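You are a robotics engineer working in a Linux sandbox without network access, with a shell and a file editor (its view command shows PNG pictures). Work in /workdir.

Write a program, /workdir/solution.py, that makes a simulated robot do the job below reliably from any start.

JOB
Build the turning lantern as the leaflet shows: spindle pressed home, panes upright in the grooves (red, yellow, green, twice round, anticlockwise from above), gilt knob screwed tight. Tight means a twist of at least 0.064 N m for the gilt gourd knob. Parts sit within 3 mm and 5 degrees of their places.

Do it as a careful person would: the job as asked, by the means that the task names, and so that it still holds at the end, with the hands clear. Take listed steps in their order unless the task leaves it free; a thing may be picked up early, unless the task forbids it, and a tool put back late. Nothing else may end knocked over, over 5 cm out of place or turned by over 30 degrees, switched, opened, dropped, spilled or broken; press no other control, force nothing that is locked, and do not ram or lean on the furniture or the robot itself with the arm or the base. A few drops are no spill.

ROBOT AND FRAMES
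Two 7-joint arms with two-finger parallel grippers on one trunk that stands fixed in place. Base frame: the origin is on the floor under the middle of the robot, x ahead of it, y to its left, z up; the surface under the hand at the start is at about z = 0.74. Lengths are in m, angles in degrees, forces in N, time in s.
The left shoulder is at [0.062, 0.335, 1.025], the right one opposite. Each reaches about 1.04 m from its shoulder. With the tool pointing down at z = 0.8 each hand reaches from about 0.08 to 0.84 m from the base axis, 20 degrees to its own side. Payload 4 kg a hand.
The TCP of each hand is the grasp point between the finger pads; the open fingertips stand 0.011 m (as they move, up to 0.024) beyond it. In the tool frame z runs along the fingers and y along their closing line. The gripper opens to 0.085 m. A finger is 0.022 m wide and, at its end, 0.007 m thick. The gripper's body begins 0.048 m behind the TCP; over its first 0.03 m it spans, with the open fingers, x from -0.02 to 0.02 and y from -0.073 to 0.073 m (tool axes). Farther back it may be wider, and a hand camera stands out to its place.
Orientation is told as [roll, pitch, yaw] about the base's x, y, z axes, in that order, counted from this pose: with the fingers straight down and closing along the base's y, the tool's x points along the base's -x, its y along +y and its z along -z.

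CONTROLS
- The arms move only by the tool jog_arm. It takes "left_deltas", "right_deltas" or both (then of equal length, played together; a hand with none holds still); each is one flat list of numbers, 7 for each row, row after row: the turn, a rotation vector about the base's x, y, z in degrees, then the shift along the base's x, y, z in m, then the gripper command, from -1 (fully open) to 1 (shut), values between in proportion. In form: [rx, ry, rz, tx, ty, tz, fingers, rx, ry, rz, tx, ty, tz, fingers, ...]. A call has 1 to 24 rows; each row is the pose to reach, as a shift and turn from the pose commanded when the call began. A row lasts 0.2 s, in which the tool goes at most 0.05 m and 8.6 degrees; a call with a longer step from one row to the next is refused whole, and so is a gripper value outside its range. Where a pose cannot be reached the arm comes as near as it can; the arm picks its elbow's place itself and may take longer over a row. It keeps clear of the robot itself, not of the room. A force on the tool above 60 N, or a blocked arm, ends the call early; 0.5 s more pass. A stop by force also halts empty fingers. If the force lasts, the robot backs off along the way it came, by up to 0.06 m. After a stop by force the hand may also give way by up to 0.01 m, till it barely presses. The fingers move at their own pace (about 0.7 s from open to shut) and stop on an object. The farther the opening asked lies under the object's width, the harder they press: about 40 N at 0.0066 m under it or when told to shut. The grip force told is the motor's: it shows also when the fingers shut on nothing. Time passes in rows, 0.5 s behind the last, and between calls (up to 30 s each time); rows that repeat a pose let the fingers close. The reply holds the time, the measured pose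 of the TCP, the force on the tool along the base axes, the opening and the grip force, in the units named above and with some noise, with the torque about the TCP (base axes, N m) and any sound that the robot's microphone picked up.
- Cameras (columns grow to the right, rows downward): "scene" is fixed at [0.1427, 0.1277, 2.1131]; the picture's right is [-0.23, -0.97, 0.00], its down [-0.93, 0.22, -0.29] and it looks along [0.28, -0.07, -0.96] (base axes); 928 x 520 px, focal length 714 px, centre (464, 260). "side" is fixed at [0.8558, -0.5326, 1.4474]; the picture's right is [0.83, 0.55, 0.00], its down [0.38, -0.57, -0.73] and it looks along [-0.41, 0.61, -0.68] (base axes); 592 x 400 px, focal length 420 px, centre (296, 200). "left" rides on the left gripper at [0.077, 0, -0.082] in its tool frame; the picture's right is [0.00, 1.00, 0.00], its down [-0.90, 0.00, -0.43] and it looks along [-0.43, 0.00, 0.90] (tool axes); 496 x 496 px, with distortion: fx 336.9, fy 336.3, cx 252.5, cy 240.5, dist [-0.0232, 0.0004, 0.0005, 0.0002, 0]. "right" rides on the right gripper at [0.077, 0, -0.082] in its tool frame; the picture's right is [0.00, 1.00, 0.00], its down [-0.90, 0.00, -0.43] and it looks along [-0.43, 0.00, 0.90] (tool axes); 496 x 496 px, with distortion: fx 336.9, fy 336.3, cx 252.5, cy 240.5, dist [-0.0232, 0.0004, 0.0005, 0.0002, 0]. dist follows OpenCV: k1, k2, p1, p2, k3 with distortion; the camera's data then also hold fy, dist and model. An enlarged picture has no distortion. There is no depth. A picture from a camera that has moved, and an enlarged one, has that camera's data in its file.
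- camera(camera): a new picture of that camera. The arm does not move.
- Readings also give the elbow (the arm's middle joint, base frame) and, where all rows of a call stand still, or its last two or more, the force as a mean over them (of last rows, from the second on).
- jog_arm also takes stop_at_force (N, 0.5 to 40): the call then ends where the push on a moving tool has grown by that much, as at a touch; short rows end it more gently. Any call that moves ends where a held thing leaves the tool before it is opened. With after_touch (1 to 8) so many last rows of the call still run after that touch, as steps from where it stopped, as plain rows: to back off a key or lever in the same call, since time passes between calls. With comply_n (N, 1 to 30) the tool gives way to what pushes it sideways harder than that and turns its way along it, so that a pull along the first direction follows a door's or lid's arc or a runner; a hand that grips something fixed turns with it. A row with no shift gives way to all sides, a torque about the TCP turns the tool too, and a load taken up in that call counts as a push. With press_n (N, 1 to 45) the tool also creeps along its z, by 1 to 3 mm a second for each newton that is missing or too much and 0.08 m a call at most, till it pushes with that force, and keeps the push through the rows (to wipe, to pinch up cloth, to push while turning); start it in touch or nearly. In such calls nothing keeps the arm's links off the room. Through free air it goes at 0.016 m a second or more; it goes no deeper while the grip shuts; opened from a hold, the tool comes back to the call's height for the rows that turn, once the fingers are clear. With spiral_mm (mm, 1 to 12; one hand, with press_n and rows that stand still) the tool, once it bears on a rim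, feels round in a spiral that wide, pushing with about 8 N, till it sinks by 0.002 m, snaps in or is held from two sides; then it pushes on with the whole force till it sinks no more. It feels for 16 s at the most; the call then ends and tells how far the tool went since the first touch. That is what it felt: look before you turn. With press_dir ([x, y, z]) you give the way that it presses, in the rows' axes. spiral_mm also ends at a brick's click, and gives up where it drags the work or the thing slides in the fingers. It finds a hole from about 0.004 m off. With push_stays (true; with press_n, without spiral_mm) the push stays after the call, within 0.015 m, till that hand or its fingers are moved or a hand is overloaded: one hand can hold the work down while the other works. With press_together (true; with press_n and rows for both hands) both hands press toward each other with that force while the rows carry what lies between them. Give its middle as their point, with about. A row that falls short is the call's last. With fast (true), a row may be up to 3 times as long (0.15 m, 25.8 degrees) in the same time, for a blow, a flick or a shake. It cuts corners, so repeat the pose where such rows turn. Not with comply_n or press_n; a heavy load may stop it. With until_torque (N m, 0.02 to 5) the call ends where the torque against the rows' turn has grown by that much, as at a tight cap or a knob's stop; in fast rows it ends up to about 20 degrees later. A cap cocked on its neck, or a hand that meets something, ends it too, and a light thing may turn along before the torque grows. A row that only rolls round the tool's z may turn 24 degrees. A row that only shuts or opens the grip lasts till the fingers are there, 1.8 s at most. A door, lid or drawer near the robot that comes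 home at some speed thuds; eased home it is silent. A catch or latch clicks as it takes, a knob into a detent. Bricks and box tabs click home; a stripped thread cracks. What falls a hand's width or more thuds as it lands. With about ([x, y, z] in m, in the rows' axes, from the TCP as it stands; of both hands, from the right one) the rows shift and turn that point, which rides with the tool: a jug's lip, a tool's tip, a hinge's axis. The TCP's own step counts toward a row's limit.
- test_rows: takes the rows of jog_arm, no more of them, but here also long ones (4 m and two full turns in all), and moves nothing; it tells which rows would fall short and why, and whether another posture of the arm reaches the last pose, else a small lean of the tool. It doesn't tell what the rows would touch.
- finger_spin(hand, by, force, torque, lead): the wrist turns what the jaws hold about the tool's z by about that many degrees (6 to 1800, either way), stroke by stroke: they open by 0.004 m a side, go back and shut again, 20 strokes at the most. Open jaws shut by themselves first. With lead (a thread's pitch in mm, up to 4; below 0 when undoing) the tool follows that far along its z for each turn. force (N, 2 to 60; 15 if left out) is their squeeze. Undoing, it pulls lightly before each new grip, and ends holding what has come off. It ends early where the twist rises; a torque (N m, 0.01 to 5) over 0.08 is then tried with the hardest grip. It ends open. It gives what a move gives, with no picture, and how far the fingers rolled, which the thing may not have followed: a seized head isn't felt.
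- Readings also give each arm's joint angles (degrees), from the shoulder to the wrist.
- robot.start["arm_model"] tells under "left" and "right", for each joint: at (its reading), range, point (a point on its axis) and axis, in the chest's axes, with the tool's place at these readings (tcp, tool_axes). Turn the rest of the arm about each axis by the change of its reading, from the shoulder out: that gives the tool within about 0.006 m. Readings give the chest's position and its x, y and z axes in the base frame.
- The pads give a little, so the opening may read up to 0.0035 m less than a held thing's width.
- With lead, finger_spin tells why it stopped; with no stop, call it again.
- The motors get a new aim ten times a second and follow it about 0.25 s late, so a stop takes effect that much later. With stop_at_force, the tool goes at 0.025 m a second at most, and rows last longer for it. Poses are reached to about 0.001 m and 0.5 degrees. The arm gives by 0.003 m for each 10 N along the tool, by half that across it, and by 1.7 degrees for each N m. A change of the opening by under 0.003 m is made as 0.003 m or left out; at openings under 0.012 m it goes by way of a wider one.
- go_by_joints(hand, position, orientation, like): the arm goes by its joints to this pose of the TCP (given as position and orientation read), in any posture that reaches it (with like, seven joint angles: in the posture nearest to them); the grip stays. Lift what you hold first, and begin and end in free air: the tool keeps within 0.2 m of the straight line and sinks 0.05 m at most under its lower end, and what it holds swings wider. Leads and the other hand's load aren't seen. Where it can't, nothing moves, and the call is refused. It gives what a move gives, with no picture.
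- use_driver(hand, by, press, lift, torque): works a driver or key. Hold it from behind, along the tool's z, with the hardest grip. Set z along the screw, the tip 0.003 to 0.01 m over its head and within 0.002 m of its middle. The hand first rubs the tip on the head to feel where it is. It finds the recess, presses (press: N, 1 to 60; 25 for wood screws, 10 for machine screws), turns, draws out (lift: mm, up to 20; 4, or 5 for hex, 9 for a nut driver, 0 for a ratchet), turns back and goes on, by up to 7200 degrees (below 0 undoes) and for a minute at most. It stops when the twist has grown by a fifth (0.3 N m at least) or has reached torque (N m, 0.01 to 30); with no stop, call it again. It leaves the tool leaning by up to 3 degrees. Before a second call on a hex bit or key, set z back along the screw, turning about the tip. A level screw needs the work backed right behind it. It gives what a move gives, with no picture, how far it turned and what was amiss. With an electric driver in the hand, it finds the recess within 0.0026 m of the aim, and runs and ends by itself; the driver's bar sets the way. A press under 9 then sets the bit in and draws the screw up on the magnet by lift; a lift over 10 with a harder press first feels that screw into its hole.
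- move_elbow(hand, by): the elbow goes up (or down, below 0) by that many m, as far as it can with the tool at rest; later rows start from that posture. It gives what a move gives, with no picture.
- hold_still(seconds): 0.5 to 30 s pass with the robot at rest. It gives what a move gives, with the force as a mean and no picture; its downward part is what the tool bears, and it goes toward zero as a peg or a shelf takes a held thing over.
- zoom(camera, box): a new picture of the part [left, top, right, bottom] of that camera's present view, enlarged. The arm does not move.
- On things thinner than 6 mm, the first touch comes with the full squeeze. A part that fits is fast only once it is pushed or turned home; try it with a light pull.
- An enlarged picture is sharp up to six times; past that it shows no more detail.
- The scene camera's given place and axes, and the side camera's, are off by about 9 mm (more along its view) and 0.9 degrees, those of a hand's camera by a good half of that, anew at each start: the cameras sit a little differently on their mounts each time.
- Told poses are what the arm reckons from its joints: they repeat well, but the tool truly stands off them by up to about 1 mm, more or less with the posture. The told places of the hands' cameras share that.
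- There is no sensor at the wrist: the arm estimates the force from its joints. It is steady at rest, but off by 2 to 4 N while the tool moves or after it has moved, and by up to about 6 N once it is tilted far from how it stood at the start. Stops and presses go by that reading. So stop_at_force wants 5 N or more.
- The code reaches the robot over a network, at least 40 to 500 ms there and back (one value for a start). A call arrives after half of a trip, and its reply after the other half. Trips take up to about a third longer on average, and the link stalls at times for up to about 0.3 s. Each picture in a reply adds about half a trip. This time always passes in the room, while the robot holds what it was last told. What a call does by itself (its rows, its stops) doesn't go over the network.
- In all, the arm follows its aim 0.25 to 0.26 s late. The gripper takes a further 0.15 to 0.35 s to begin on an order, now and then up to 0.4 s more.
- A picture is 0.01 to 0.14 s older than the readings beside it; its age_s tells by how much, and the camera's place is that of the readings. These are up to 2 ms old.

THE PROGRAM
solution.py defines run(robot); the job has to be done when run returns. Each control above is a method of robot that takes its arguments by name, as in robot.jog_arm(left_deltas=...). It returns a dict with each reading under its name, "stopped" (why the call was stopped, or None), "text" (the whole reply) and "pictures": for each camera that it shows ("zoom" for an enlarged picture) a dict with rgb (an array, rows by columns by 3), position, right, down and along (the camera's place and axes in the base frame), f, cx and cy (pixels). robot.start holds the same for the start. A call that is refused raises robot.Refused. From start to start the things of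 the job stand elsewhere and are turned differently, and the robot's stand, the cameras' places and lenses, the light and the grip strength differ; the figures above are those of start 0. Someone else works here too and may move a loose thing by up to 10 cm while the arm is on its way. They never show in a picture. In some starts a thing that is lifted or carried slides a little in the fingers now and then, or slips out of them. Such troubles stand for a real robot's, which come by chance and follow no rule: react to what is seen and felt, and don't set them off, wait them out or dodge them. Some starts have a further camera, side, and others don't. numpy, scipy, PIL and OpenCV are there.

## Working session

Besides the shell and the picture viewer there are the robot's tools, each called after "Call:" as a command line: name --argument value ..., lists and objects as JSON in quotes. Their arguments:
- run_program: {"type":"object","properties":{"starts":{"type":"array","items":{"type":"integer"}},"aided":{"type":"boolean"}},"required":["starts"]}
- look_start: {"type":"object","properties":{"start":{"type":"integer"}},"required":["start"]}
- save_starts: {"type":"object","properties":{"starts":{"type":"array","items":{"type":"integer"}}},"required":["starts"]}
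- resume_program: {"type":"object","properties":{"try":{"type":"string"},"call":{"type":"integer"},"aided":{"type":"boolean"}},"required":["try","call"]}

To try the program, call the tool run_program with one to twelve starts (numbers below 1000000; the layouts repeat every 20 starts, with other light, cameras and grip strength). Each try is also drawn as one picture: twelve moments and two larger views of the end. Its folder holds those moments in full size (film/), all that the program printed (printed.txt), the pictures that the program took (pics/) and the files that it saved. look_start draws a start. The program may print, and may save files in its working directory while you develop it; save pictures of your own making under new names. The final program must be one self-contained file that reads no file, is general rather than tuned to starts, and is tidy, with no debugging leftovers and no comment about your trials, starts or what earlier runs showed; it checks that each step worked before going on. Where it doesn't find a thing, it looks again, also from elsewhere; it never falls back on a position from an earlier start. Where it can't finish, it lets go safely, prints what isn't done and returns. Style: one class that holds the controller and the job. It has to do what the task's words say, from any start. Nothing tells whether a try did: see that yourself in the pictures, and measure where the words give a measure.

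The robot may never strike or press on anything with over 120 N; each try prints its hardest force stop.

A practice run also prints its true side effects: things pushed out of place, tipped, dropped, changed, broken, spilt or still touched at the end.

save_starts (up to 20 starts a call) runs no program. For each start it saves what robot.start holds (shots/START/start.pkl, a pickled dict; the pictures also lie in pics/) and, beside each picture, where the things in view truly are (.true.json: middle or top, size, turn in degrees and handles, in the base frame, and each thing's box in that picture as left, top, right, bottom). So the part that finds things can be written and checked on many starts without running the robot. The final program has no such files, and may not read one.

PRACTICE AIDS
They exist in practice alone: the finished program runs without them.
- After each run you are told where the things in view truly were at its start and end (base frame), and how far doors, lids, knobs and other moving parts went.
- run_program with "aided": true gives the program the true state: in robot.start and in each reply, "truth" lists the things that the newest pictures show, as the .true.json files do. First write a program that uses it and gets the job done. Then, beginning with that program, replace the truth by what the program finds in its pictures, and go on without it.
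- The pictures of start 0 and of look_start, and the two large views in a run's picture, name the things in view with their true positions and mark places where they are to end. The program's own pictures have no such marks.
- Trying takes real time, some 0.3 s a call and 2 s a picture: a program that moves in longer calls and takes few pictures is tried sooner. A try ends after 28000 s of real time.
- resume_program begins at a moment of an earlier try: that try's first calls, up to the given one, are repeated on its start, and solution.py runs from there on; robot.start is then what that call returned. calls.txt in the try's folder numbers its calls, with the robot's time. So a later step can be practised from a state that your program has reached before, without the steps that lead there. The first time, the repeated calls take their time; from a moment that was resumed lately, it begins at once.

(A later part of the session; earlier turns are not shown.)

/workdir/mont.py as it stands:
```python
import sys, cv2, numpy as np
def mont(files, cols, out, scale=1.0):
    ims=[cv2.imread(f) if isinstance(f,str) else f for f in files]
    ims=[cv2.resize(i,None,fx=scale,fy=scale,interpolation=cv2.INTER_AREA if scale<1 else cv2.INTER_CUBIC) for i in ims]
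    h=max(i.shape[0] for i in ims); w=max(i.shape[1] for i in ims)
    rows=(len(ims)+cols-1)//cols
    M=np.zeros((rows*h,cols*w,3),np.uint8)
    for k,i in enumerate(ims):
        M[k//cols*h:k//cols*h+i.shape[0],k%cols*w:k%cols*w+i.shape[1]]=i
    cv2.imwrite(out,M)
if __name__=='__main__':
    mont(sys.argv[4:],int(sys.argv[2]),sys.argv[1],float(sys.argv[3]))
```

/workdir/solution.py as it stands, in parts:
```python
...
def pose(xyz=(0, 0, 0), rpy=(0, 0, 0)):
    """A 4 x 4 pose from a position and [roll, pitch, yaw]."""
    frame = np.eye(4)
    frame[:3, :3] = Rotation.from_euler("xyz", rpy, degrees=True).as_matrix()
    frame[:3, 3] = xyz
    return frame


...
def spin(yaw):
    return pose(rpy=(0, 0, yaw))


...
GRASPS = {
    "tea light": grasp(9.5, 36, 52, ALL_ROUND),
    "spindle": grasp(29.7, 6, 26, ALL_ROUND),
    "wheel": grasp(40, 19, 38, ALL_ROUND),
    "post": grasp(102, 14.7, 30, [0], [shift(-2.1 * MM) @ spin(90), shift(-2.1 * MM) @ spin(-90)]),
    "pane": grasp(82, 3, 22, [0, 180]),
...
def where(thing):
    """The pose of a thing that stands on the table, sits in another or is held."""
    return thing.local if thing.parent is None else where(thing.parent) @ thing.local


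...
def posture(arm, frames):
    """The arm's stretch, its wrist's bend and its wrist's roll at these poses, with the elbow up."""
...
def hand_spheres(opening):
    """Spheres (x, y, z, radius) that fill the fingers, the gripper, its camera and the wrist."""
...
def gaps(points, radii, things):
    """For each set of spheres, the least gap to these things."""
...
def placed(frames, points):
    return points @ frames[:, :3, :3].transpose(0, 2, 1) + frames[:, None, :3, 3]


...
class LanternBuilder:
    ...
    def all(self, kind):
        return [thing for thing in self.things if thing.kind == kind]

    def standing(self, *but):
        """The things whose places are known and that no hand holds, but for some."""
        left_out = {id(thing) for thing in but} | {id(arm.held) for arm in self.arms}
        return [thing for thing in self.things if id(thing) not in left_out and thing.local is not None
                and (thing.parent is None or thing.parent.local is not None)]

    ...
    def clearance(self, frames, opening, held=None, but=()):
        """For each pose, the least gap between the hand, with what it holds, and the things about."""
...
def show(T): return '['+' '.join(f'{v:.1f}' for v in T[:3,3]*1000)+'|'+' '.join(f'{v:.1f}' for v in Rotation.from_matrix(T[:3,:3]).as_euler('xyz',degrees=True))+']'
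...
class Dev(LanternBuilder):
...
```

```bash
cd /workdir && cat src/a_geometry.py
```

```text
"""Builds the turning lantern with two arms.

Every part has a small model of convex pieces. Colour maps tell roughly where a part is; the
model's edges are then fitted to enlarged hand-camera pictures: on the table, in the fingers
and in the lantern. Lengths are in m (the models' in mm), angles in degrees. A hand's frame has
its origin at the TCP, z up along the fingers, y along their closing line and the camera at -x.
"""
from types import SimpleNamespace as Record

import cv2
import numpy as np
from scipy.ndimage import map_coordinates
from scipy.optimize import least_squares
from scipy.spatial import ConvexHull
from scipy.spatial.transform import Rotation

MM = 1e-3
TABLE = 0.74
UP = np.array([0.0, 0.0, 1.0])


# ---------------------------------------------------------------- poses

def pose(xyz=(0, 0, 0), rpy=(0, 0, 0)):
    """A 4 x 4 pose from a position and [roll, pitch, yaw]."""
    frame = np.eye(4)
    frame[:3, :3] = Rotation.from_euler("xyz", rpy, degrees=True).as_matrix()
    frame[:3, 3] = xyz
    return frame


def shift(x=0.0, y=0.0, z=0.0):
    return pose((x, y, z))


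def spin(yaw):
    return pose(rpy=(0, 0, yaw))


def twist(step):
    """Poses from rows of [shift, rotation vector in degrees]."""
    step = np.asarray(step, float)
    frames = np.zeros(step.shape[:-1] + (4, 4))
    frames[..., :3, :3] = Rotation.from_rotvec(step[..., 3:], degrees=True).as_matrix()
    frames[..., :3, 3] = step[..., :3]
    frames[..., 3, 3] = 1
    return frames


def inv(frame):
    return np.linalg.inv(frame)


def apply(frame, points):
    return np.asarray(points) @ frame[:3, :3].T + frame[:3, 3]


def unit(vectors):
    return vectors / np.maximum(np.linalg.norm(vectors, axis=-1, keepdims=True), 1e-12)


def turn_of(frame):
    """The rotation vector of a pose, in degrees."""
    return Rotation.from_matrix(frame[:3, :3]).as_rotvec(degrees=True)


def yaw_of(frame):
    return np.degrees(np.arctan2(frame[1, 0] - frame[0, 1], frame[0, 0] + frame[1, 1]))


def lean_of(frame):
    return np.degrees(np.arccos(np.clip(frame[2, 2], -1, 1)))


def level(frame):
    return pose(frame[:3, 3], (0, 0, yaw_of(frame)))


def wrap(angle, period=360.0):
    return (angle + period / 2) % period - period / 2


def apart(a, b):
    """The distance of two poses, seen from above."""
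    return float(np.linalg.norm(a[:2, 3] - b[:2, 3]))


# ---------------------------------------------------------------- models of the parts

def block(x, y, z, turn=0.0):
    return apply(spin(turn), [(i, j, k) for i in x for j in y for k in z])


def lathe(profile, sides=32, at=(0, 0), turn=0.0):
    """The corners of a round piece from its (radius, height) profile."""
    angles = np.radians(turn + np.arange(sides) * 360 / sides)
    return np.array([(at[0] + r * np.cos(a), at[1] + r * np.sin(a), z)
                     for r, z in profile for a in angles])


def model(pieces, loops=(), covers=()):
    """A model from convex pieces, closed lines on upward faces, and pieces that only hide."""
    hulls = [ConvexHull(np.asarray(corners, float) * MM) for corners in list(pieces) + list(covers)]
    planes = [np.unique(hull.equations.round(7), axis=0) for hull in hulls]
    edges = np.array([[*hull.points[np.delete(hull.simplices[face], k)],
                       hull.equations[face, :3], hull.equations[other, :3]]
                      for hull in hulls[:len(pieces)] for face, others in enumerate(hull.neighbors)
                      for k, other in enumerate(others) if other > face]).reshape(-1, 4, 3)
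    a, b, n1, n2 = edges.transpose(1, 0, 2)
    keep = (n1 * n2).sum(1) < 0.99999
    for out, back in ((n1, n2), (n2, n1)):
        inward = -unit(back - out * (out * back).sum(1, keepdims=True))
        beside = (a + b) / 2 + 0.05 * MM * (out + inward)
        for piece in planes:
            keep &= (beside @ piece[:, :3].T + piece[:, 3]).max(1) > 0
    lines = [[a, b, UP, -UP] for loop in loops
             for a, b in zip(np.asarray(loop) * MM, np.roll(loop, 1, axis=0) * MM)]
    return Record(planes=planes, corners=[hull.points[hull.vertices] for hull in hulls],
                  edges=np.concatenate([edges[keep], np.reshape(lines, (-1, 4, 3))]))


def joined(parts):
    """One model from (model, pose) pairs."""
    planes, corners, edges = [], [], []
    for shape, frame in parts:
        planes += [p @ inv(frame) for p in shape.planes]
        corners += [apply(frame, c) for c in shape.corners]
        edges.append(shape.edges @ frame[:3, :3].T)
        edges[-1][:, :2] += frame[:3, 3]
    return Record(planes=planes, corners=corners, edges=np.concatenate(edges))


def polar(radius, angle):
    return radius * np.cos(np.radians(angle)), radius * np.sin(np.radians(angle))


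def post_pieces():
    """Tenon, core, red bead, pin and the four fins that form the grooves."""
    pieces = [np.vstack([block((-2.8, 2.8), (-4.8, 4.8), (0,)), block((-4, 4), (-6, 6), (2.4, 20))]),
              lathe([(5.25, 20), (5.25, 130)], 12), lathe([(3, 20.6), (3, 129.4)], 16, (3.7, 0)),
              lathe([(3.6, 130), (3.6, 139), (1, 145.1)], 16)]
    for groove in (120, -120):
        for side in (1, -1):
            pieces.append(np.vstack([block((2, 11.1), (1.92 * side, 4.65 * side), (20, 125.8), groove),
                                     block((2, 11.1), (3.4 * side, 4.65 * side), (130,), groove)]))
    return pieces


def finger_reach(opening):
    """How far the fingertips stand beyond the TCP at this opening."""
    return 0.0242 - 0.05715 * (1 - np.sqrt(1 - ((opening - 0.012) / 0.1143) ** 2))


def fingers(opening):
    """What the fingers hide, in the hand's frame."""
    half, tip = opening / 2 / MM, -finger_reach(opening) / MM
    covers = []
    for turn in (0, 180):
        covers += [block((-12, 12), (half - 0.2, half + 8.5), (tip - 1, tip + 39), turn),
                   block((-9, 9), (half + 7, half + 15), (tip + 4, tip + 45), turn),
                   block((-21, 21), (min(half, 12) - 0.5, 75), (tip + 38, 70), turn)]
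    return model([], covers=covers)


CORNERS = [30 + 60 * k for k in range(6)]
RING_TOPS = [lathe([(r, 21)], 48, polar(30, a)) for a in (0, 120, 240) for r in (19.3, 21.6)]
BUSH_TOP = [lathe([(r, 30)], 24) for r in (4.3, 7.95)]
MOUTHS = [apply(spin(a), [(70.6, -6.35, 36), (79.4, -6.35, 36), (79.4, 6.35, 36), (70.6, 6.35, 36)])
          for a in CORNERS]
WALLS = ([block((60.3, 69.5), (-30, 30), (14, 35.6), a + 30) for a in CORNERS]
         + [block((65.7, 84.4), (-11.4, 11.4), (14, 36), a) for a in CORNERS])
BUSH = lathe([(7.95, 14), (7.95, 30)], 24)
PLATE = lathe([(102, 0.5), (102, 11.5), (98.3, 14.7)], 6, turn=30)
SHAPES = {
    "base": model([PLATE] + WALLS, RING_TOPS + BUSH_TOP + MOUTHS, [BUSH]),
    "marks": model([], RING_TOPS + BUSH_TOP + MOUTHS, WALLS + [BUSH]),
    "tea light": model([lathe([(18, 0.3), (18, 17.6), (17.6, 18)], 48),
                        lathe([(3, 18), (4.5, 22), (4.3, 26), (2.5, 31.5), (0.5, 35)], 16)]),
    "spindle": model([lathe([(2.2, 0), (3, 2), (3, 13)]), lathe([(7, 13), (7, 28.5), (6.5, 29)]),
                      lathe([(3, 29), (3, 85), (1, 89)])]),
    "wheel": model([lathe([(9.5, 34), (9.5, 56), (9, 56.5)]), lathe([(40, 0.3), (40, 35)], 64)]),
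    "post": model(post_pieces()),
    "pane": model([block((-32, 32), (-1.5, 1.5), (0, 108))]),
    "roof": model([block((59.3, 72.4), (-30, 30), (0.3, 7.4), a + 30) for a in CORNERS]
                  + [lathe([(12.5, 0.3), (12.5, 8.2)], 24, polar(75.06, a)) for a in CORNERS]
                  + [lathe([(12.6, 20), (12.6, 44)]), lathe([(2.9, 44), (2.9, 53), (2.2, 54)], 16)],
                  [lathe([(4.15, 8.25)], 16, polar(75.06, a)) for a in CORNERS]),
    "knob": model([lathe([(10.5, 0), (13.4, 4), (13.4, 13.5), (7, 19.5)]),
                   lathe([(7, 19.5), (8.6, 25.5), (5, 32), (0.7, 36.5)])]),
    "post rack": model([block((-50.3, 50.3), (-80, 125), (0.5, 25))]),
    "pane rack": model([block((-71.5, 71.5), (-95.5, 95.5), (0.5, 22))]),
    "leaflet": model([[(x, y, z) for x, z in ((0, 0), (149, 257), (190, 0)) for y in (-212, 212)]]),
}

# Simpler and slightly larger models, to keep clear of.
BULKS = dict(SHAPES, **{
    "base": model([PLATE, BUSH] + WALLS),
    "tea light": model([lathe([(18.5, 0), (18.5, 18)], 12), lathe([(5, 18), (4, 35)], 6)]),
    "spindle": model([lathe([(7.5, 0), (7.5, 29), (3, 89)], 8)]),
    "wheel": model([lathe([(41, 0), (41, 38)], 16), lathe([(10, 38), (10, 57)], 8)]),
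    "post": model([block((-9, 7), (-12, 12), (0, 145))]),
    "pane": model([block((-32, 32), (-4, 4), (0, 108))]),
    "roof": model([lathe([(106, 0), (112, 24), (25, 26)], 6, turn=30), lathe([(13, 20), (13, 54)], 8)]),
    "knob": model([lathe([(13.6, 0), (13.6, 14), (8, 30), (2, 37)], 8)]),
})

# Places in the racks (the rows nearest to the robot first) and in the lantern.
POST_SLOTS = [pose((x * MM, y * MM, 6 * MM), (0, 0, -90)) for x in (-30, 30) for y in (-55, 0, 55)]
SPINDLE_SLOT = shift(0, 105 * MM, 12 * MM)
PANE_SLOTS = [pose((x * MM, y * MM, 4 * MM), (0, 0, 90)) for x in (-55, 0, 55) for y in (48, -48)]
SEATS = {
    "tea light": [spin(a) @ shift(30 * MM, 0, 15 * MM) for a in (0, 120, 240)],
    "spindle": [shift(0, 0, 17 * MM)],
    "wheel": [shift(0, 0, 54 * MM)],
    "post": [spin(a) @ shift(75.06 * MM, 0, 16 * MM) for a in CORNERS],
    "pane": [spin(a + 30) @ shift(65 * MM, 0, 35.6 * MM) @ spin(90) for a in CORNERS],
    "roof": [shift(0, 0, 146 * MM)],
    "knob": [shift(0, 0, 190 * MM)],
}


# ---------------------------------------------------------------- fitting models to pictures

def project(view, points):
    local = apply(inv(view.frame), points)
    return view.centre + view.f * local[..., :2] / np.maximum(local[..., 2:], 1e-3)


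def hidden(points, eye, shape, frame):
    """Which points the pieces of a model hide from the eye."""
    back = inv(frame)
    points, eye = apply(back, points), apply(back, eye)
    length = np.linalg.norm(eye - points, axis=1)
    result = np.zeros(len(points), bool)
    for planes in shape.planes:
        start = points @ planes[:, :3].T + planes[:, 3] + 0.06 * MM
        slope = planes[:, :3] @ eye + planes[:, 3] + 0.06 * MM - start
        cut = -start / np.where(np.abs(slope) < 1e-12, 1e-12, slope)
        enter = np.where(slope <= -1e-12, cut, 0).max(axis=1, initial=0)
        leave = np.where(slope > -1e-12, cut, 1).min(axis=1, initial=1)
        result |= (leave - enter) * length > 0.2 * MM
    return result


def outline(view, shape, frame, others=(), count=500):
    """Points along the model's edges that a view shows, with their directions and weights."""
    a, b, n1, n2 = shape.edges.transpose(1, 0, 2)
    sight = apply(inv(frame), view.frame[:3, 3]) - (a + b) / 2
    front1, front2 = (n1 * sight).sum(1) > 0, (n2 * sight).sum(1) > 0
    rim = front1 != front2
    keep = rim | (front1 & front2 & ((n1 * n2).sum(1) < 0.75))
    a, b, weight = a[keep], b[keep], np.where(rim[keep], 1.0, 0.6)
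    span = np.linalg.norm(project(view, apply(frame, a)) - project(view, apply(frame, b)), axis=1)
    marks = np.concatenate([[0], np.cumsum(np.minimum(span, 1500))])
    along = np.arange(0.5, marks[-1], max(2.0, marks[-1] / (4 * count)))
    edge = np.searchsorted(marks, along) - 1
    share = (along - marks[edge]) / (marks[edge + 1] - marks[edge])
    points = a[edge] + (b - a)[edge] * share[:, None]
    world = apply(frame, points)
    pixels = project(view, world)
    size = np.array(view.rgb.shape[1::-1])
    seen = np.flatnonzero(((pixels > 3) & (pixels < size - 4)).all(1))
    for cover, place in [(shape, frame), *others, *view.covers]:
        seen = seen[~hidden(world[seen], view.frame[:3, 3], cover, place)]
    seen = seen[np.linspace(0, len(seen) - 1, min(count, len(seen))).astype(int)]
    return points[seen], unit(b - a)[edge[seen]], weight[edge[seen]]


def normals(view, frame, points, directions):
    """The pixels of edge points, and the edges' normals in the picture."""
    pixels = project(view, apply(frame, points))
    along = unit(project(view, apply(frame, points + 1e-4 * directions)) - pixels)
    return pixels, along[:, ::-1] * (-1, 1)


def gradients(view):
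    """The colour gradients of a picture, and the size of one that counts as an edge."""
    if "gradients" not in view.cache:
        smooth = cv2.GaussianBlur(np.sqrt(view.rgb.astype(np.float32) + 10) * 22, (0, 0), 0.9)
        gx, gy = cv2.Sobel(smooth, -1, 1, 0) / 8, cv2.Sobel(smooth, -1, 0, 1) / 8
        grain = np.percentile(np.sqrt((gx ** 2 + gy ** 2).sum(2)), 40)
        view.cache["gradients"] = gx, gy, 2.5 + 2 * grain
    return view.cache["gradients"]


def edge_map(view, blur):
    """Edge strength for eight directions, spread over some pixels."""
    if "edges" not in view.cache:
        gx, gy, floor = gradients(view)
        xx, xy, yy = (gx * gx).sum(2), (gx * gy).sum(2), (gy * gy).sum(2)
        angle = 0.5 * np.arctan2(2 * xy, xx - yy)
        strength = (xx + yy) / (xx + yy + floor ** 2)
        view.cache["edges"] = [(strength * np.cos(angle - k * np.pi / 8) ** 24).astype(np.float32)
                               for k in range(8)]
    radius = int(2 ** round(np.log2(np.clip(blur, 1, 32))))
    if radius not in view.cache:
        disc = cv2.getStructuringElement(cv2.MORPH_RECT, (2 * (radius // 2) + 1,) * 2)
        view.cache[radius] = np.stack([
            cv2.GaussianBlur(cv2.dilate(cv2.blur(layer, (3, 3)), disc), (0, 0), 0.7 * radius)
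            for layer in view.cache["edges"]])
    return view.cache[radius]


def nearest_edges(view, pixels, across, reach):
    """For each point, the offset and the strength of the best edge along its normal."""
    gx, gy, floor = gradients(view)
    offsets = np.arange(-reach - 1, reach + 1.01, 0.5)
    grid = (pixels[:, None] + across[:, None] * offsets[:, None]).astype(np.float32)
    sx, sy = (cv2.remap(g, grid[..., 0], grid[..., 1], cv2.INTER_CUBIC) for g in (gx, gy))
    nx, ny = across[:, 0, None, None], across[:, 1, None, None]
    power = np.linalg.norm(sx * nx + sy * ny, axis=2)
    square = power > 1.8 * np.linalg.norm(sy * nx - sx * ny, axis=2)
    before, here, after = power[:, :-2], power[:, 1:-1], power[:, 2:]
    strength = here ** 2 / (here ** 2 + floor ** 2) * (here >= before) * (here > after) * square[:, 1:-1]
    best = (strength * np.exp(-(offsets[1:-1] / reach) ** 2)).argmax(1)
    rows = np.arange(len(best))
    before, here, after = before[rows, best], here[rows, best], after[rows, best]
    fraction = 0.5 * (before - after) / np.minimum(before - 2 * here + after, -1e-6)
    return offsets[best + 1] + 0.5 * np.clip(fraction, -1, 1), strength[rows, best]


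def search(view, shape, frame, spread, axes, others):
    """A few promising steps from a guessed pose, by ever finer sampling of the edge maps."""
    points, directions, weight = outline(view, shape, frame, others, 200)
    if len(points) < 12:
        return np.zeros((1, 6))
    random = np.random.default_rng(1)
    local, toward = inv(axes) @ frame, inv(view.frame) @ axes
    points = apply(local, points)
    directions = directions @ local[:3, :3].T

    def pictured(steps, where):
        frames = toward @ twist(steps)
        seen = where @ frames[:, :3, :3].transpose(0, 2, 1) + frames[:, None, :3, 3]
        return view.centre + view.f * seen[..., :2] / np.maximum(seen[..., 2:], 1e-3)

    moved = np.linalg.norm(pictured(np.diag(spread), points) - pictured(np.zeros((1, 6)), points), axis=2)
    pixels_per_spread = np.maximum(moved.mean(1), 1e-6)
    blur = 1.0
    while np.prod(np.maximum(1, pixels_per_spread / blur)) > 700:
        blur *= 2
    steps = random.uniform(-1, 1, (2500, 6)) * spread
    steps[0] = 0
    size = np.array(view.rgb.shape[1::-1]) - 1
    while True:
        pixels = pictured(steps, points)
        along = pictured(steps, points + 1e-4 * directions) - pixels
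        bins = np.round(np.arctan2(along[..., 0], -along[..., 1]) * 8 / np.pi).astype(int) % 8
        at = np.clip(np.round(pixels), 0, size).astype(int)
        score = edge_map(view, blur)[bins, at[..., 1], at[..., 0]] @ weight / weight.sum()
        order = np.argsort(-score * (1 - 0.02 * ((steps / np.maximum(spread, 1e-9)) ** 2).mean(1)))
        picked, room = [], np.ones(len(steps), bool)
        for index in order[:600]:
            if room[index] and len(picked) < (4 if blur <= 1 else 12):
                picked.append(index)
                room &= np.abs(pixels[:, ::10] - pixels[index, ::10]).max(2).mean(1) > 1.5 * blur
        if blur <= 1:
            return steps[picked]
        jitter = np.minimum(spread, 1.3 * blur * spread / pixels_per_spread)
        steps = np.vstack([steps[picked], np.repeat(steps[picked], 1500 // len(picked), axis=0)])
        steps[len(picked):] += random.normal(0, 0.6, (len(steps) - len(picked), 6)) * jitter
        steps = np.clip(steps, -1.2 * spread, 1.2 * spread)
        blur /= 2


def matches(view, frame, samples, reach):
    """Edge points of a model with the places, normals and weights of the edges found for them."""
    points, directions, weight = samples
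    pixels, across = normals(view, frame, points, directions)
    offset, strength = nearest_edges(view, pixels, across, reach)
    return Record(points=points, pixels=pixels + across * offset[:, None], across=across,
                  weight=weight * strength, offset=offset, full=weight.sum())


def misfit(view, frame, match):
    return ((project(view, apply(frame, match.points)) - match.pixels) * match.across).sum(1)


def refine(views, shape, frame, spread, axes, others, step):
    """Draws a model onto the nearest edges; gives its pose and the share of edges that agree."""
    free, local = np.flatnonzero(spread), inv(axes) @ frame
    step, used = step.copy(), []
    for stage, reach in enumerate((3.0, 3.0, 2.5, 2.0, 2.0, 2.0)):
        place = axes @ twist(step) @ local
        if stage % 3 == 0:
            used = [(view, outline(view, shape, place, others)) for view in views]
            used = [(view, samples) for view, samples in used if len(samples[0]) >= 12]
        if not used:
            return Record(pose=place, support=0.0, step=step, shown=0)
        found = [(view, matches(view, place, samples, reach)) for view, samples in used]

        def errors(at):
            return np.concatenate([misfit(view, axes @ twist(at) @ local, m) for view, m in found])

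        error = errors(step)
        weight = np.concatenate([m.weight / m.full for _, m in found])
        support = float(weight @ np.exp(-(error / 1.5) ** 2) / len(found))
        if len(free):
            slope = np.stack([(errors(step + 1e-3 * spread * np.eye(6)[k]) - error) / 1e-3 for k in free], 1)
            weight = 150 * weight / (1 + (error / (0.4 * reach)) ** 2)
            prior = 6 * np.eye(len(free))
            step[free] -= spread[free] * np.linalg.solve(
                slope.T @ (slope * weight[:, None]) + prior,
                slope.T @ (error * weight) + prior @ (step[free] / spread[free]))
    return Record(pose=axes @ twist(step) @ local, support=support, step=step,
                  shown=sum(len(m.points) for _, m in found))


def fit(views, shape, frame, spread, axes=None, others=()):
    """Fits a model near a guessed pose.

    spread says how far it may be off along and about the given axes (its own, if there are
    none), in mm and degrees; others are the (model, pose) pairs that may hide it.
    """
    spread = np.array(spread, float) * (MM, MM, MM, 1, 1, 1)
    axes = frame if axes is None else axes
    starts = search(views[0], shape, frame, spread, axes, others) if spread.any() else np.zeros((1, 6))
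    fits = [refine(views, shape, frame, spread, axes, others, step) for step in starts]
    return max(fits, key=lambda f: f.support - 0.01 * ((f.step / np.maximum(spread, 1e-9)) ** 2).sum())
```

```bash
cd /workdir && cat src/b_colour.py src/c_arm.py src/z_dev.py mk.sh; sed -n 262,280p src/d_class.py
```

```text
# ---------------------------------------------------------------- finding things by colour

def ramp(values, low, high):
    return np.clip((values - low) / (high - low), 0, 1).astype(np.float32)


def ground(centre, half, step, height=0.0):
    """A level grid of points round a place, rows along x and columns along y."""
    x, y = (np.arange(c - h, c + h, step) for c, h in zip(centre, np.broadcast_to(half, 2)))
    return np.stack(np.meshgrid(x, y, [TABLE + height], indexing="ij"), -1)[:, :, 0]


def sampled(view, picture, points):
    pixels = np.clip(project(view, points), -9, 2000).astype(np.float32)
    return cv2.remap(picture, pixels[..., 0], pixels[..., 1], cv2.INTER_LINEAR)


def chroma(view):
    """log(R / B), log(R / G) and log(G) of each pixel."""
    red, green, blue = cv2.split(np.log(cv2.GaussianBlur(view.rgb.astype(np.float32), (0, 0), 0.7) + 8))
    return np.dstack([red - blue, red - green, green])


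def table_tint(view, known=None):
    """The colour of the table in a view: the bluest that is common, or the nearest to a known one."""
    if known is None:
        values = sampled(view, chroma(view), ground((0.55, 0), (0.2, 0.55), 0.005)).reshape(-1, 3)
    else:
        values = chroma(view)[::4, ::4].reshape(-1, 3)
    values = values[(values[:, 2] > 4.4) & (np.abs(values[:, 0] - values[:, 1]) < 0.25) & (values[:, 1] > -0.45)]
    if len(values) > 300:
        bluest = np.percentile(values[:, 0], 5) if known is None else known[0]
        values = values[np.abs(values[:, 0] - bluest) < 0.13]
    return np.median(values, axis=0) if len(values) > 300 else known


def colour_map(view, name):
    """How well each pixel fits a colour's name, from 0 to 1; "seen" leaves out the fingers."""
    if "seen" not in view.cache:
        warmth, redness, light = cv2.split(chroma(view) - view.tint.astype(np.float32))
        yellowness = warmth - redness
        seen = np.ones(light.shape, np.uint8)
        for shape, frame in view.covers:
            for corners in shape.corners:
                if apply(inv(view.frame) @ frame, corners)[:, 2].min() > 0.005:
                    pixels = np.clip(project(view, apply(frame, corners)), -5000, 5000)
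                    cv2.fillConvexPoly(seen, cv2.convexHull(pixels.astype(np.int32)), 0)
        green = ramp(-redness, 0.15, 0.4) * ramp(yellowness, 0.1, 0.3)
        table = ramp(warmth, 0.2, 0.1) * (1 - green) * ramp(light, -1.3, -0.9)
        lit = ramp(light, -2.2, -1.6)
        maps = {"seen": 1.0, "table": table, "solid": 1 - table, "green": green,
                "red": ramp(redness - 0.75 * yellowness, 0.12, 0.3),
                "warm": ramp(yellowness, 0.25, 0.45) * ramp(yellowness - 0.6 * redness, 0, 0.15) * (1 - green) * lit,
                "white": (1 - table) * ramp(light, -0.3, -0.05) * ramp(warmth, 0.8, 0.55)}
        maps["coloured"] = np.clip(maps["red"] + maps["warm"] + green, 0, 1)
        maps["not green"] = 1 - cv2.dilate(green, np.ones((7, 7), np.uint8))
        view.cache.update({key: (layer * seen).astype(np.float32) for key, layer in maps.items()})
    return view.cache[name]


def disc(radius, sides=24, turn=0.0):
    return lathe([(radius, 0)], sides, turn=turn)


def hexagon(radius):
    return disc(radius, 6, 30)


def box(x, y, margin=0.0):
    return block((x[0] - margin, x[1] + margin), (y[0] - margin, y[1] + margin), (0,))


def patches(height, yaws, *regions):
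    """A colour template at a height: (colour, outline, hole, the share of that colour that is enough)."""
    return Record(height=height * MM, yaws=yaws, regions=regions)


def rack_patches(x, y, *more):
    return patches(23, range(-50, 51, 4), ("coloured", box(x, y, -3), box(x, y, -16), 1),
                   ("warm", box(x, y), None, 0.45), ("table", box(x, y, 16), box(x, y, 4), 0.9), *more)


PEAR = np.vstack([box((-11, 6), (-16, 16)), box((17,) * 2, (-11, 11)), box((30,) * 2, (-2, 2))])
TEMPLATES = {
    "base": patches(15, range(0, 60, 4), ("solid", hexagon(99), None, 1), ("red", hexagon(99), None, 0.4),
                    ("solid", hexagon(99), hexagon(88), 1), ("table", hexagon(120), hexagon(107), 0.9)),
    "roof": patches(6, range(0, 60, 4), ("solid", hexagon(82), hexagon(70), 1),
                    ("red", hexagon(82), hexagon(70), 0.4), ("table", hexagon(62), hexagon(35), 0.6),
                    ("table", hexagon(108), hexagon(94), 0.8)),
    "post rack": rack_patches((-50, 50), (-80, 125), *[("not green", box((-70, 70), (-80, 125)), None, 1)] * 2),
    "pane rack": rack_patches((-71, 71), (-95, 95)),
    "wheel": patches(38, [0], ("solid", disc(37), None, 1), ("warm", disc(37), disc(14), 0.55),
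                     ("solid", disc(38), disc(28), 1), ("table", disc(58), disc(46), 0.85)),
    "tea light": patches(16, [0], ("white", disc(16), disc(6), 0.85), ("solid", disc(16), None, 1),
                         ("table", disc(32), disc(23), 0.9)),
    "knob": patches(13, [0], ("warm", disc(11), None, 0.8), ("table", disc(34), disc(25), 0.95)),
    "lying knob": patches(13, range(0, 360, 12), ("warm", box((-9, 4), (-11, 11)), None, 0.9),
                          ("warm", box((4, 22), (-5, 5)), None, 0.9),
                          ("table", box((-22, 36), (-22, 22)), PEAR, 0.95)),
    "leaflet": patches(0, range(-24, 25, 2), ("white", box((3, 20), (-200, 200)), None, 0.7),
                       ("solid", box((3, 20), (-205, 205)), None, 1),
                       ("table", box((-20, -3), (-200, 200)), None, 0.9),
                       ("table", box((0, 20), (-250, 250)), box((-9, 30), (-220, 220)), 0.9)),
}

# The ways a part may rest: its template, its pose in the template's frame, and how far off that may be.
RESTING = {
    "tea light": [("tea light", np.eye(4), (5, 5, 0, 0, 0, 0))],
    "wheel": [("wheel", np.eye(4), (9, 9, 0, 0, 0, 0))],
    "roof": [("roof", np.eye(4), (6, 6, 0, 0, 0, 4))],
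    "knob": [("lying knob", pose((-9 * MM, 0, 13.1 * MM), (0, 90, 0)), (5, 5, 0, 0, 0, 15)),
             ("knob", np.eye(4), (6, 6, 0, 0, 0, 0))],
}


def stencil(outline_mm, hole, yaw, step):
    """A kernel that averages over a turned outline, less its hole."""
    half = int(np.linalg.norm(outline_mm, axis=1).max() * MM / step) + 2
    kernel = np.zeros((2 * half + 1,) * 2, np.uint8)
    for corners, value in ((outline_mm, 1), (hole, 0)):
        if corners is not None:
            cells = (apply(spin(yaw), corners)[:, 1::-1] * MM / step + half) * 16
            cv2.fillConvexPoly(kernel, cv2.convexHull(cells.round().astype(np.int32)), value, shift=4)
    return kernel.astype(np.float32) / max(kernel.sum(), 1)


def spot(view, kind, centre=(0.55, 0), half=(0.42, 0.68), step=0.003, count=4):
    """The places near a centre that look most like a thing, as (score, pose), the best first."""
    template = TEMPLATES[kind]
    points = ground(centre, half, step, template.height)
    layers = {name: sampled(view, colour_map(view, name), points)
              for name in {"seen"} | {region[0] for region in template.regions}}
    scores = np.ones((len(template.yaws),) + points.shape[:2], np.float32)
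    for score, yaw in zip(scores, template.yaws):
        for name, outline_mm, hole, enough in template.regions:
            kernel = stencil(outline_mm, hole, yaw, step)
            share, seen = (cv2.filter2D(layers[key], -1, kernel, borderType=cv2.BORDER_CONSTANT)
                           for key in (name, "seen"))
            share = (share + 0.6 * enough * (1 - seen)) / enough
            score *= np.minimum(share, 0.95 + 0.05 * share * enough) * ramp(seen, 0.2, 0.5)
    best, found = scores.max(0), []
    size = np.linalg.norm(template.regions[0][1], axis=1).max() * MM
    for _ in range(count):
        cell = np.unravel_index(cv2.GaussianBlur(best, (0, 0), 0.7).argmax(), best.shape)
        yaw = template.yaws[scores[:, cell[0], cell[1]].argmax()]
        found.append((float(best[cell]), pose((*points[cell][:2], TABLE), (0, 0, yaw))))
        best[np.linalg.norm(points - points[cell], axis=2) < size + 0.018] = 0
    return sorted(found, key=lambda item: -item[0])


def table_outline(view):
    """The corners of the table's top, as far as a view shows it."""
    points = ground((0.55, 0), (0.45, 0.7), 0.005)
    top = cv2.morphologyEx((sampled(view, colour_map(view, "table"), points) > 0.6).astype(np.uint8),
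                           cv2.MORPH_OPEN, np.ones((7, 7), np.uint8))
    _, labels, sizes, _ = cv2.connectedComponentsWithStats(top)
    if len(sizes) < 2:
        return None
    return ConvexHull(points[labels == 1 + sizes[1:, cv2.CC_STAT_AREA].argmax()][:, :2]).equations


def pane_colour(view, frame):
    """The colour of a pane, from the edges of its frame that a view shows."""
    rim = [(x, 0, 108) for x in range(-30, 31, 2)] + [(x, 0, z) for x in (-32, 32) for z in range(30, 107, 2)]
    points = apply(frame, np.array(rim) * MM)
    points = points[~hidden(points, view.frame[:3, 3], SHAPES["pane"], frame)]
    votes = [sampled(view, colour_map(view, name), points[None]).mean() for name in ("red", "warm", "green")]
    return ("red", "yellow", "green")[int(np.argmax(votes))]


# ---------------------------------------------------------------- the arm and its grips

CAMERA = np.eye(4)
CAMERA[:3] = [[0, 0.90259, 0.43051, -0.077], [1, 0, 0, 0], [0, 0.43051, -0.90259, 0.082]]
UPPER_ARM, FOREARM, WRIST = 0.4208, 0.3143, 0.3095
REACH = 0.729
ALL_ROUND = range(0, 360, 15)


def grasp(depth, width, opening, turns, frames=(np.eye(4),)):
    """How a part is taken: the fingertips' height on it, its width there, the opening to come
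    with, the turns that leave the part the same, and the hand's ways of standing on it."""
    height = shift(0, 0, depth * MM + finger_reach(width * MM))
    return Record(hands=[frame @ height for frame in frames], width=width * MM, opening=opening * MM,
                  turns=turns)


GRASPS = {
    "tea light": grasp(9.5, 36, 52, ALL_ROUND),
    "spindle": grasp(29.7, 6, 26, ALL_ROUND),
    "wheel": grasp(40, 19, 38, ALL_ROUND),
    "post": grasp(102, 14.7, 30, [0], [shift(-2.1 * MM) @ spin(90), shift(-2.1 * MM) @ spin(-90)]),
    "pane": grasp(82, 3, 22, [0, 180]),
    "roof": grasp(29.5, 25, 42, range(0, 360, 60), [spin(30)]),
    "knob": grasp(3, 26.5, 42, ALL_ROUND),
}


def where(thing):
    """The pose of a thing that stands on the table, sits in another or is held."""
    return thing.local if thing.parent is None else where(thing.parent) @ thing.local


def raised(frame, height):
    return shift(0, 0, height) @ frame


def coordinates(frame):
    """A hand's pose as position, lean (a level rotation vector) and yaw."""
    yaw = yaw_of(frame)
    return np.array([*frame[:3, 3], *turn_of(frame @ spin(-yaw))[:2], yaw])


def frames_of(rows):
    frames = twist(np.column_stack([rows[:, :5], np.zeros(len(rows))]))
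    return frames @ twist(np.column_stack([np.zeros((len(rows), 5)), rows[:, 5]]))


def in_steps(corners, step, turn=7.5):
    """Rows of coordinates that lead from the first corner through the others."""
    rows = []
    for a, b in zip(corners, corners[1:]):
        count = max(np.linalg.norm(b[:3] - a[:3]) / step, np.linalg.norm(b[3:] - a[3:]) / turn, 1)
        rows += list(np.linspace(a, b, int(np.ceil(count)) + 1)[1:])
    return np.array(rows)


def posture(arm, frames):
    """The arm's stretch, its wrist's bend and its wrist's roll at these poses, with the elbow up."""
    line = frames[:, :3, 3] + WRIST * frames[:, :3, 2] - arm.shoulder
    stretch = np.linalg.norm(line, axis=1)
    hinge = unit(np.cross(UP, line))
    dip = np.arccos(np.clip((stretch ** 2 + FOREARM ** 2 - UPPER_ARM ** 2) / (2 * stretch * FOREARM), -1, 1))
    forearm = unit(line) * np.cos(dip)[:, None] + np.cross(hinge, unit(line)) * np.sin(dip)[:, None]
    axis = np.cross(forearm, -frames[:, :3, 2])
    bend = np.arctan2(np.linalg.norm(axis, axis=1), -(forearm * frames[:, :3, 2]).sum(1))
    bend = np.where((unit(axis) * hinge).sum(1) < -0.6, -bend, bend)
    roll = np.arctan2(-(axis * frames[:, :3, 0]).sum(1), -(axis * frames[:, :3, 1]).sum(1))
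    return stretch, np.degrees(bend), np.degrees(roll)


def within_reach(arm, frames):
    """The poses, drawn level towards the shoulder as far as the arm is too short for them."""
    frames = frames.copy()
    line = frames[:, :3, 3] + WRIST * frames[:, :3, 2] - arm.shoulder
    room = np.sqrt(np.maximum(REACH ** 2 - line[:, 2] ** 2, 0.01))
    excess = np.maximum(np.linalg.norm(line[:, :2], axis=1) - room, 0)
    frames[:, :2, 3] -= unit(line[:, :2]) * excess[:, None]
    return frames


def hand_spheres(opening):
    """Spheres (x, y, z, radius) that fill the fingers, the gripper, its camera and the wrist."""
    half, tip = opening / 2 / MM, -finger_reach(opening) / MM
    side = [(x, half + 4, tip + 4, 4) for x in (-7, 7)]
    side += [(x, half + 8, tip + z, 8) for x in (-3, 3) for z in (14, 28)]
    side += [(0, half / 2 + 28, 36, 15), (0, 53, 64, 20), (0, 25, 70, 22)]
    middle = [(0, 0, z, 46) for z in (120, 160, 200, 250, 310)] + [(-77, y, 98, 20) for y in (-10, 10)]
    return np.array(side + [(x, -y, z, r) for x, y, z, r in side] + middle + [(-50, 0, 120, 25)]) * MM


def part_points(kind):
    """Points on a part: its corners and those halfway to its middle."""
    points = [np.vstack([c, (c + c.mean(0)) / 2, c.mean(0)]) for c in BULKS[kind].corners]
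    return np.vstack(points)


def gaps(points, radii, things):
    """For each set of spheres, the least gap to these things."""
    gap = np.full(len(points), 1.0)
    for thing in things:
        local = apply(inv(where(thing)), points)
        for planes in BULKS[thing.kind].planes:
            gap = np.minimum(gap, ((local @ planes[:, :3].T + planes[:, 3]).max(2) - radii).min(1))
    return gap


def placed(frames, points):
    return points @ frames[:, :3, :3].transpose(0, 2, 1) + frames[:, None, :3, 3]


# ================================================================ DEV ONLY
import pickle, time, traceback, os
def show(T): return '['+' '.join(f'{v:.1f}' for v in T[:3,3]*1000)+'|'+' '.join(f'{v:.1f}' for v in Rotation.from_matrix(T[:3,:3]).as_euler('xyz',degrees=True))+']'
def draw(view,items):
    im=view.rgb[...,::-1].copy()
    for shape,frame,others in items:
        s=outline(view,shape,frame,others,250)
        if len(s[0])<3: continue
        m=matches(view,frame,s,2.0); px=project(view,apply(frame,s[0]))
        for p,w,o in zip(px,m.weight/s[2],m.offset):
            cv2.circle(im,(int(round(p[0]*16)),int(round(p[1]*16))),16,(0,255,0) if w>.4 and abs(o)<1.2 else (255,0,255),-1,cv2.LINE_AA,4)
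    return im
class Dev(LanternBuilder):
    n=0; nf=0; t=0; depth=0
    def log(s,*a): print(f'{s.n:4d} {s.t:6.1f}',*a)
    def call(s,control,**k):
        r=super().call(control,**k); s.n+=1; s.t=r.get('time_s',s.t)
        if control in('zoom','camera'): return r
        arm=s.arms[0] if 'left_deltas' in k or k.get('hand')=='left' else s.arms[1]
        o={a:b for a,b in k.items() if 'deltas' not in a and a!='hand'}; rows=len(k.get(arm.name+'_deltas',[]))//7
        s.log(' ',control[:3],arm.name[0],rows,o if control!='go_by_joints' and o else '',show(arm.local),'w%.1f'%(arm.opening*1000),'F',arm.force.tolist(),'j3 %d j7 %d'%(arm.joints[2],arm.joints[6]),('STOP '+str(r['stopped'])) if r['stopped'] else '')
        extra={a:b for a,b in r.items() if not a.startswith(('left_','right_','chest')) and a not in('text','stopped','time_s','pictures','truth')}
        if extra: s.log('    ',extra)
        return r
    def measure(s,views,thing,spread,guess=None,axes=None,shape=None):
        t=time.process_time(); f=super().measure(views,thing,spread,guess,axes,shape); s.nf+=1
        held=any(a.held is thing for a in s.arms)
        s.log('  fit#%d'%s.nf,thing.kind,'HELD '+show(inv(views[0].hand)@f.pose) if held else show(f.pose),'step',(f.step*(1e3,1e3,1e3,1,1,1)).round(1).tolist(),'sup %.2f n%d t%.1f'%(f.support,f.shown,time.process_time()-t))
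        others=[(SHAPES[o.kind],where(o)) for o in s.things if o is not thing and o.local is not None and (o.parent is None or o.parent.local is not None) and (shape is None or o.parent is not thing) and apart(where(o),f.pose)<.2]
        for i,v in enumerate(views): cv2.imwrite(f'fit{s.nf:03d}{"abc"[i]}.jpg',draw(v,[(shape or SHAPES[thing.kind],f.pose,others)]))
        return f
    def survey(s,*a,**k):
        super().survey(*a,**k); s.log('SURVEY',*[f'{t.kind} {show(where(t)) if t.local is not None else None};' for t in s.things if t.parent is None])
    def solve_mount(s,arm,shots):
        ok=super().solve_mount(arm,shots); s.log('MOUNT',arm.name,ok,show(inv(CAMERA)@arm.mount),show(s.base.local)); return ok
    def seated(s,arm,part):
        ok=super().seated(arm,part); s.log('SEATED' if ok else 'NOT-SEATED',part.kind,part.seat); return ok
    def install(s,part):
        s.log('INSTALL',part.kind); s.save(); return super().install(part)
    def save(s):
        robot,s.robot=s.robot,None; pickle.dump({k:v for k,v in s.__dict__.items()},open(f'state{s.n:04d}.pkl','wb')); s.robot=robot
def run(robot):
    b=Dev(robot)
    try:
        DEV_MAIN(b)
    except Exception:
        traceback.print_exc(file=__import__('sys').stdout)
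    print(' '*3000)
def DEV_MAIN(b): b.build()
#!/bin/sh
# mk.sh [extra.py] : dev build;  mk.sh final : clean build
cd /workdir
if [ "$1" = final ]; then cat src/[a-d]_*.py > solution.py; else cat src/[a-d]_*.py src/z_dev.py $1 > solution.py; fi
python3 -c "import ast;ast.parse(open('solution.py').read())" && wc -l solution.py

        def unpack(values):
            return (CAMERA @ twist(values[:6] * (MM, MM, MM, 1, 1, 1)),
                    base @ twist([values[6] * MM, values[7] * MM, 0, 0, 0, values[8]]))

        def errors(values):
            mount, frame = unpack(values)
            for view, _ in pairs:
                view.frame = view.hand @ mount
            return [misfit(view, frame, match) * np.sqrt(match.weight) for view, match in pairs]

        values = np.zeros(9)
        for scale in (10, 1):
            values = least_squares(lambda v: np.concatenate(errors(v)), values, loss="soft_l1", f_scale=scale).x
        if max(np.percentile(np.abs(error), 70) for error in errors(values)) > 1.0:
            return False
        arm.mount, self.base.local = unpack(values)
        return True
```

View /workdir/runs/009_start0/film.png

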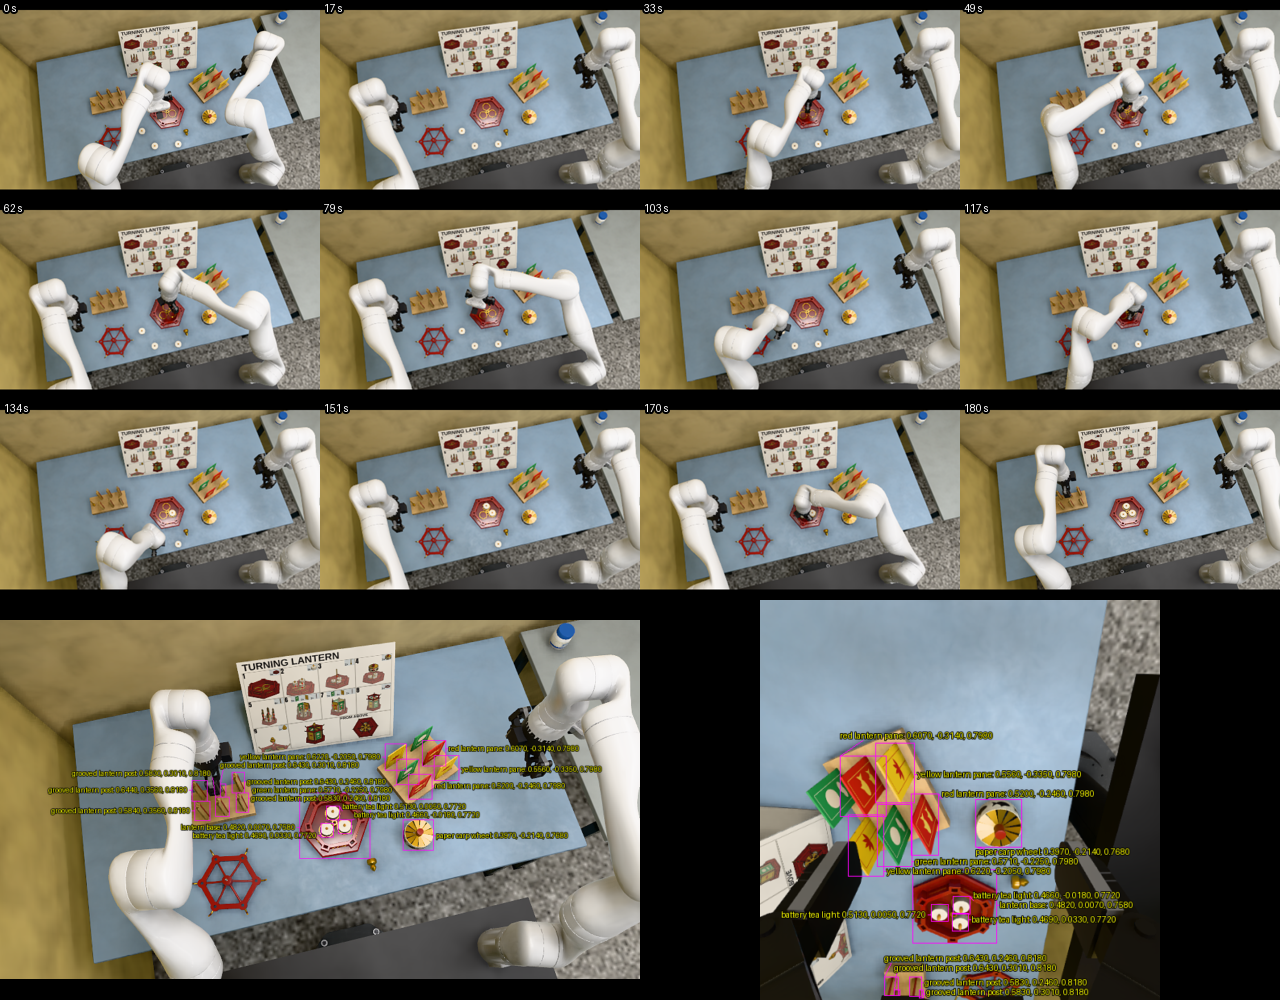

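```bash
cd /workdir && cat > ld.py <<'E'
import pickle,sys,importlib.util,numpy as np
spec=importlib.util.spec_from_file_location('solution','/workdir/solution.py'); S=importlib.util.module_from_spec(spec); sys.modules['solution']=S; spec.loader.exec_module(S)
globals().update({k:v for k,v in S.__dict__.items() if not k.startswith('__')})
def load(f):
    b=Dev.__new__(Dev); b.__dict__.update(pickle.load(open(f,'rb'))); return b
np.set_printoptions(precision=3,suppress=True,linewidth=170)
E
cat > t.py <<'E'
from ld import *
b=load('runs/009_start0/state0078.pkl')
rack=b.all('post rack')[0]; rack.local=pose((.6138,.2987,.74),(0,0,-.3))
part=b.all('spindle')[0]; plan=GRASPS['spindle']; arm=b.arms[0]
fr=np.array([where(part)@spin(t)@plan.hands[0] for t in plan.turns])
print(show(fr[0]))
print(b.clearance(fr,plan.opening,but=[part])*1000)
print(posture(arm,fr))
sp=hand_spheres(plan.opening)
for t in b.standing(part):
    g=gaps(placed(fr,sp[:,:3]),sp[:,3],[t])*1000
    if g.min()<20: print(t.kind,show(where(t)),g.round(0))
E
python3 t.py; python3 mont.py v/m.jpg 2 1 runs/009_start0/fit034a.jpg runs/009_start0/fit035a.jpg
```

```text
[614.3 403.7 805.8|0.0 0.0 -0.3]
[ -5.    -15.717 -24.899 -16.477  -7.179  -5.212  -5.     -5.212  -7.179 -16.477 -24.899 -15.717  -5.    -15.717 -24.899 -16.477  -5.5    -5.     -5.     -5.     -5.5
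 -16.477 -24.899 -15.717]
(array([0.564, 0.564, 0.564, 0.564, 0.564, 0.564, 0.564, 0.564, 0.564, 0.564, 0.564, 0.564, 0.564, 0.564, 0.564, 0.564, 0.564, 0.564, 0.564, 0.564, 0.564, 0.564, 0.564,
       0.564]), array([51.763, 51.763, 51.763, 51.763, 51.763, 51.763, 51.763, 51.763, 51.763, 51.763, 51.763, 51.763, 51.763, 51.763, 51.763, 51.763, 51.763, 51.763, 51.763, 51.763,
       51.763, 51.763, 51.763, 51.763]), array([ 172.61, -172.39, -157.39, -142.39, -127.39, -112.39,  -97.39,  -82.39,  -67.39,  -52.39,  -37.39,  -22.39,   -7.39,    7.61,   22.61,   37.61,   52.61,   67.61,
         82.61,   97.61,  112.61,  127.61,  142.61,  157.61]))
post rack [613.8 298.7 740.0|0.0 0.0 -0.3] [17. 17. 17. 17. 17. 17. 17. 17. 17. 17. 17. 17. 17. 17. 17. 17. 17. 17. 17. 17. 17. 17. 17. 17.]
post [583.8 298.9 746.0|0.0 0.0 -90.3] [23. 25. 29. 14.  4. -1. -1.  8. 28. 36. 30. 25. 23. 25. 30. 39. 50. 50. 50. 50. 50. 39. 30. 25.]
post [584.1 353.9 746.0|0.0 0.0 -90.3] [ -5.  -5.  -5.  -7.  -7.  -5.  -5.  -5.  -5. -16. -25. -16.  -5.  -5.  -5.  -5.  -5.  -5.  -5.  -5.  -5. -16. -25. -16.]
post [643.8 298.5 746.0|0.0 0.0 -90.3] [23. 25. 30. 36. 28.  8. -1. -1.  4. 14. 29. 25. 23. 25. 30. 39. 50. 50. 50. 50. 50. 39. 30. 25.]
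post [644.1 353.5 746.0|0.0 0.0 -90.3] [ -5. -16. -25. -16.  -5.  -5.  -5.  -5.  -7.  -7.  -5.  -5.  -5. -16. -25. -16.  -5.  -5.  -5.  -5.  -5.  -5.  -5.  -5.]
```

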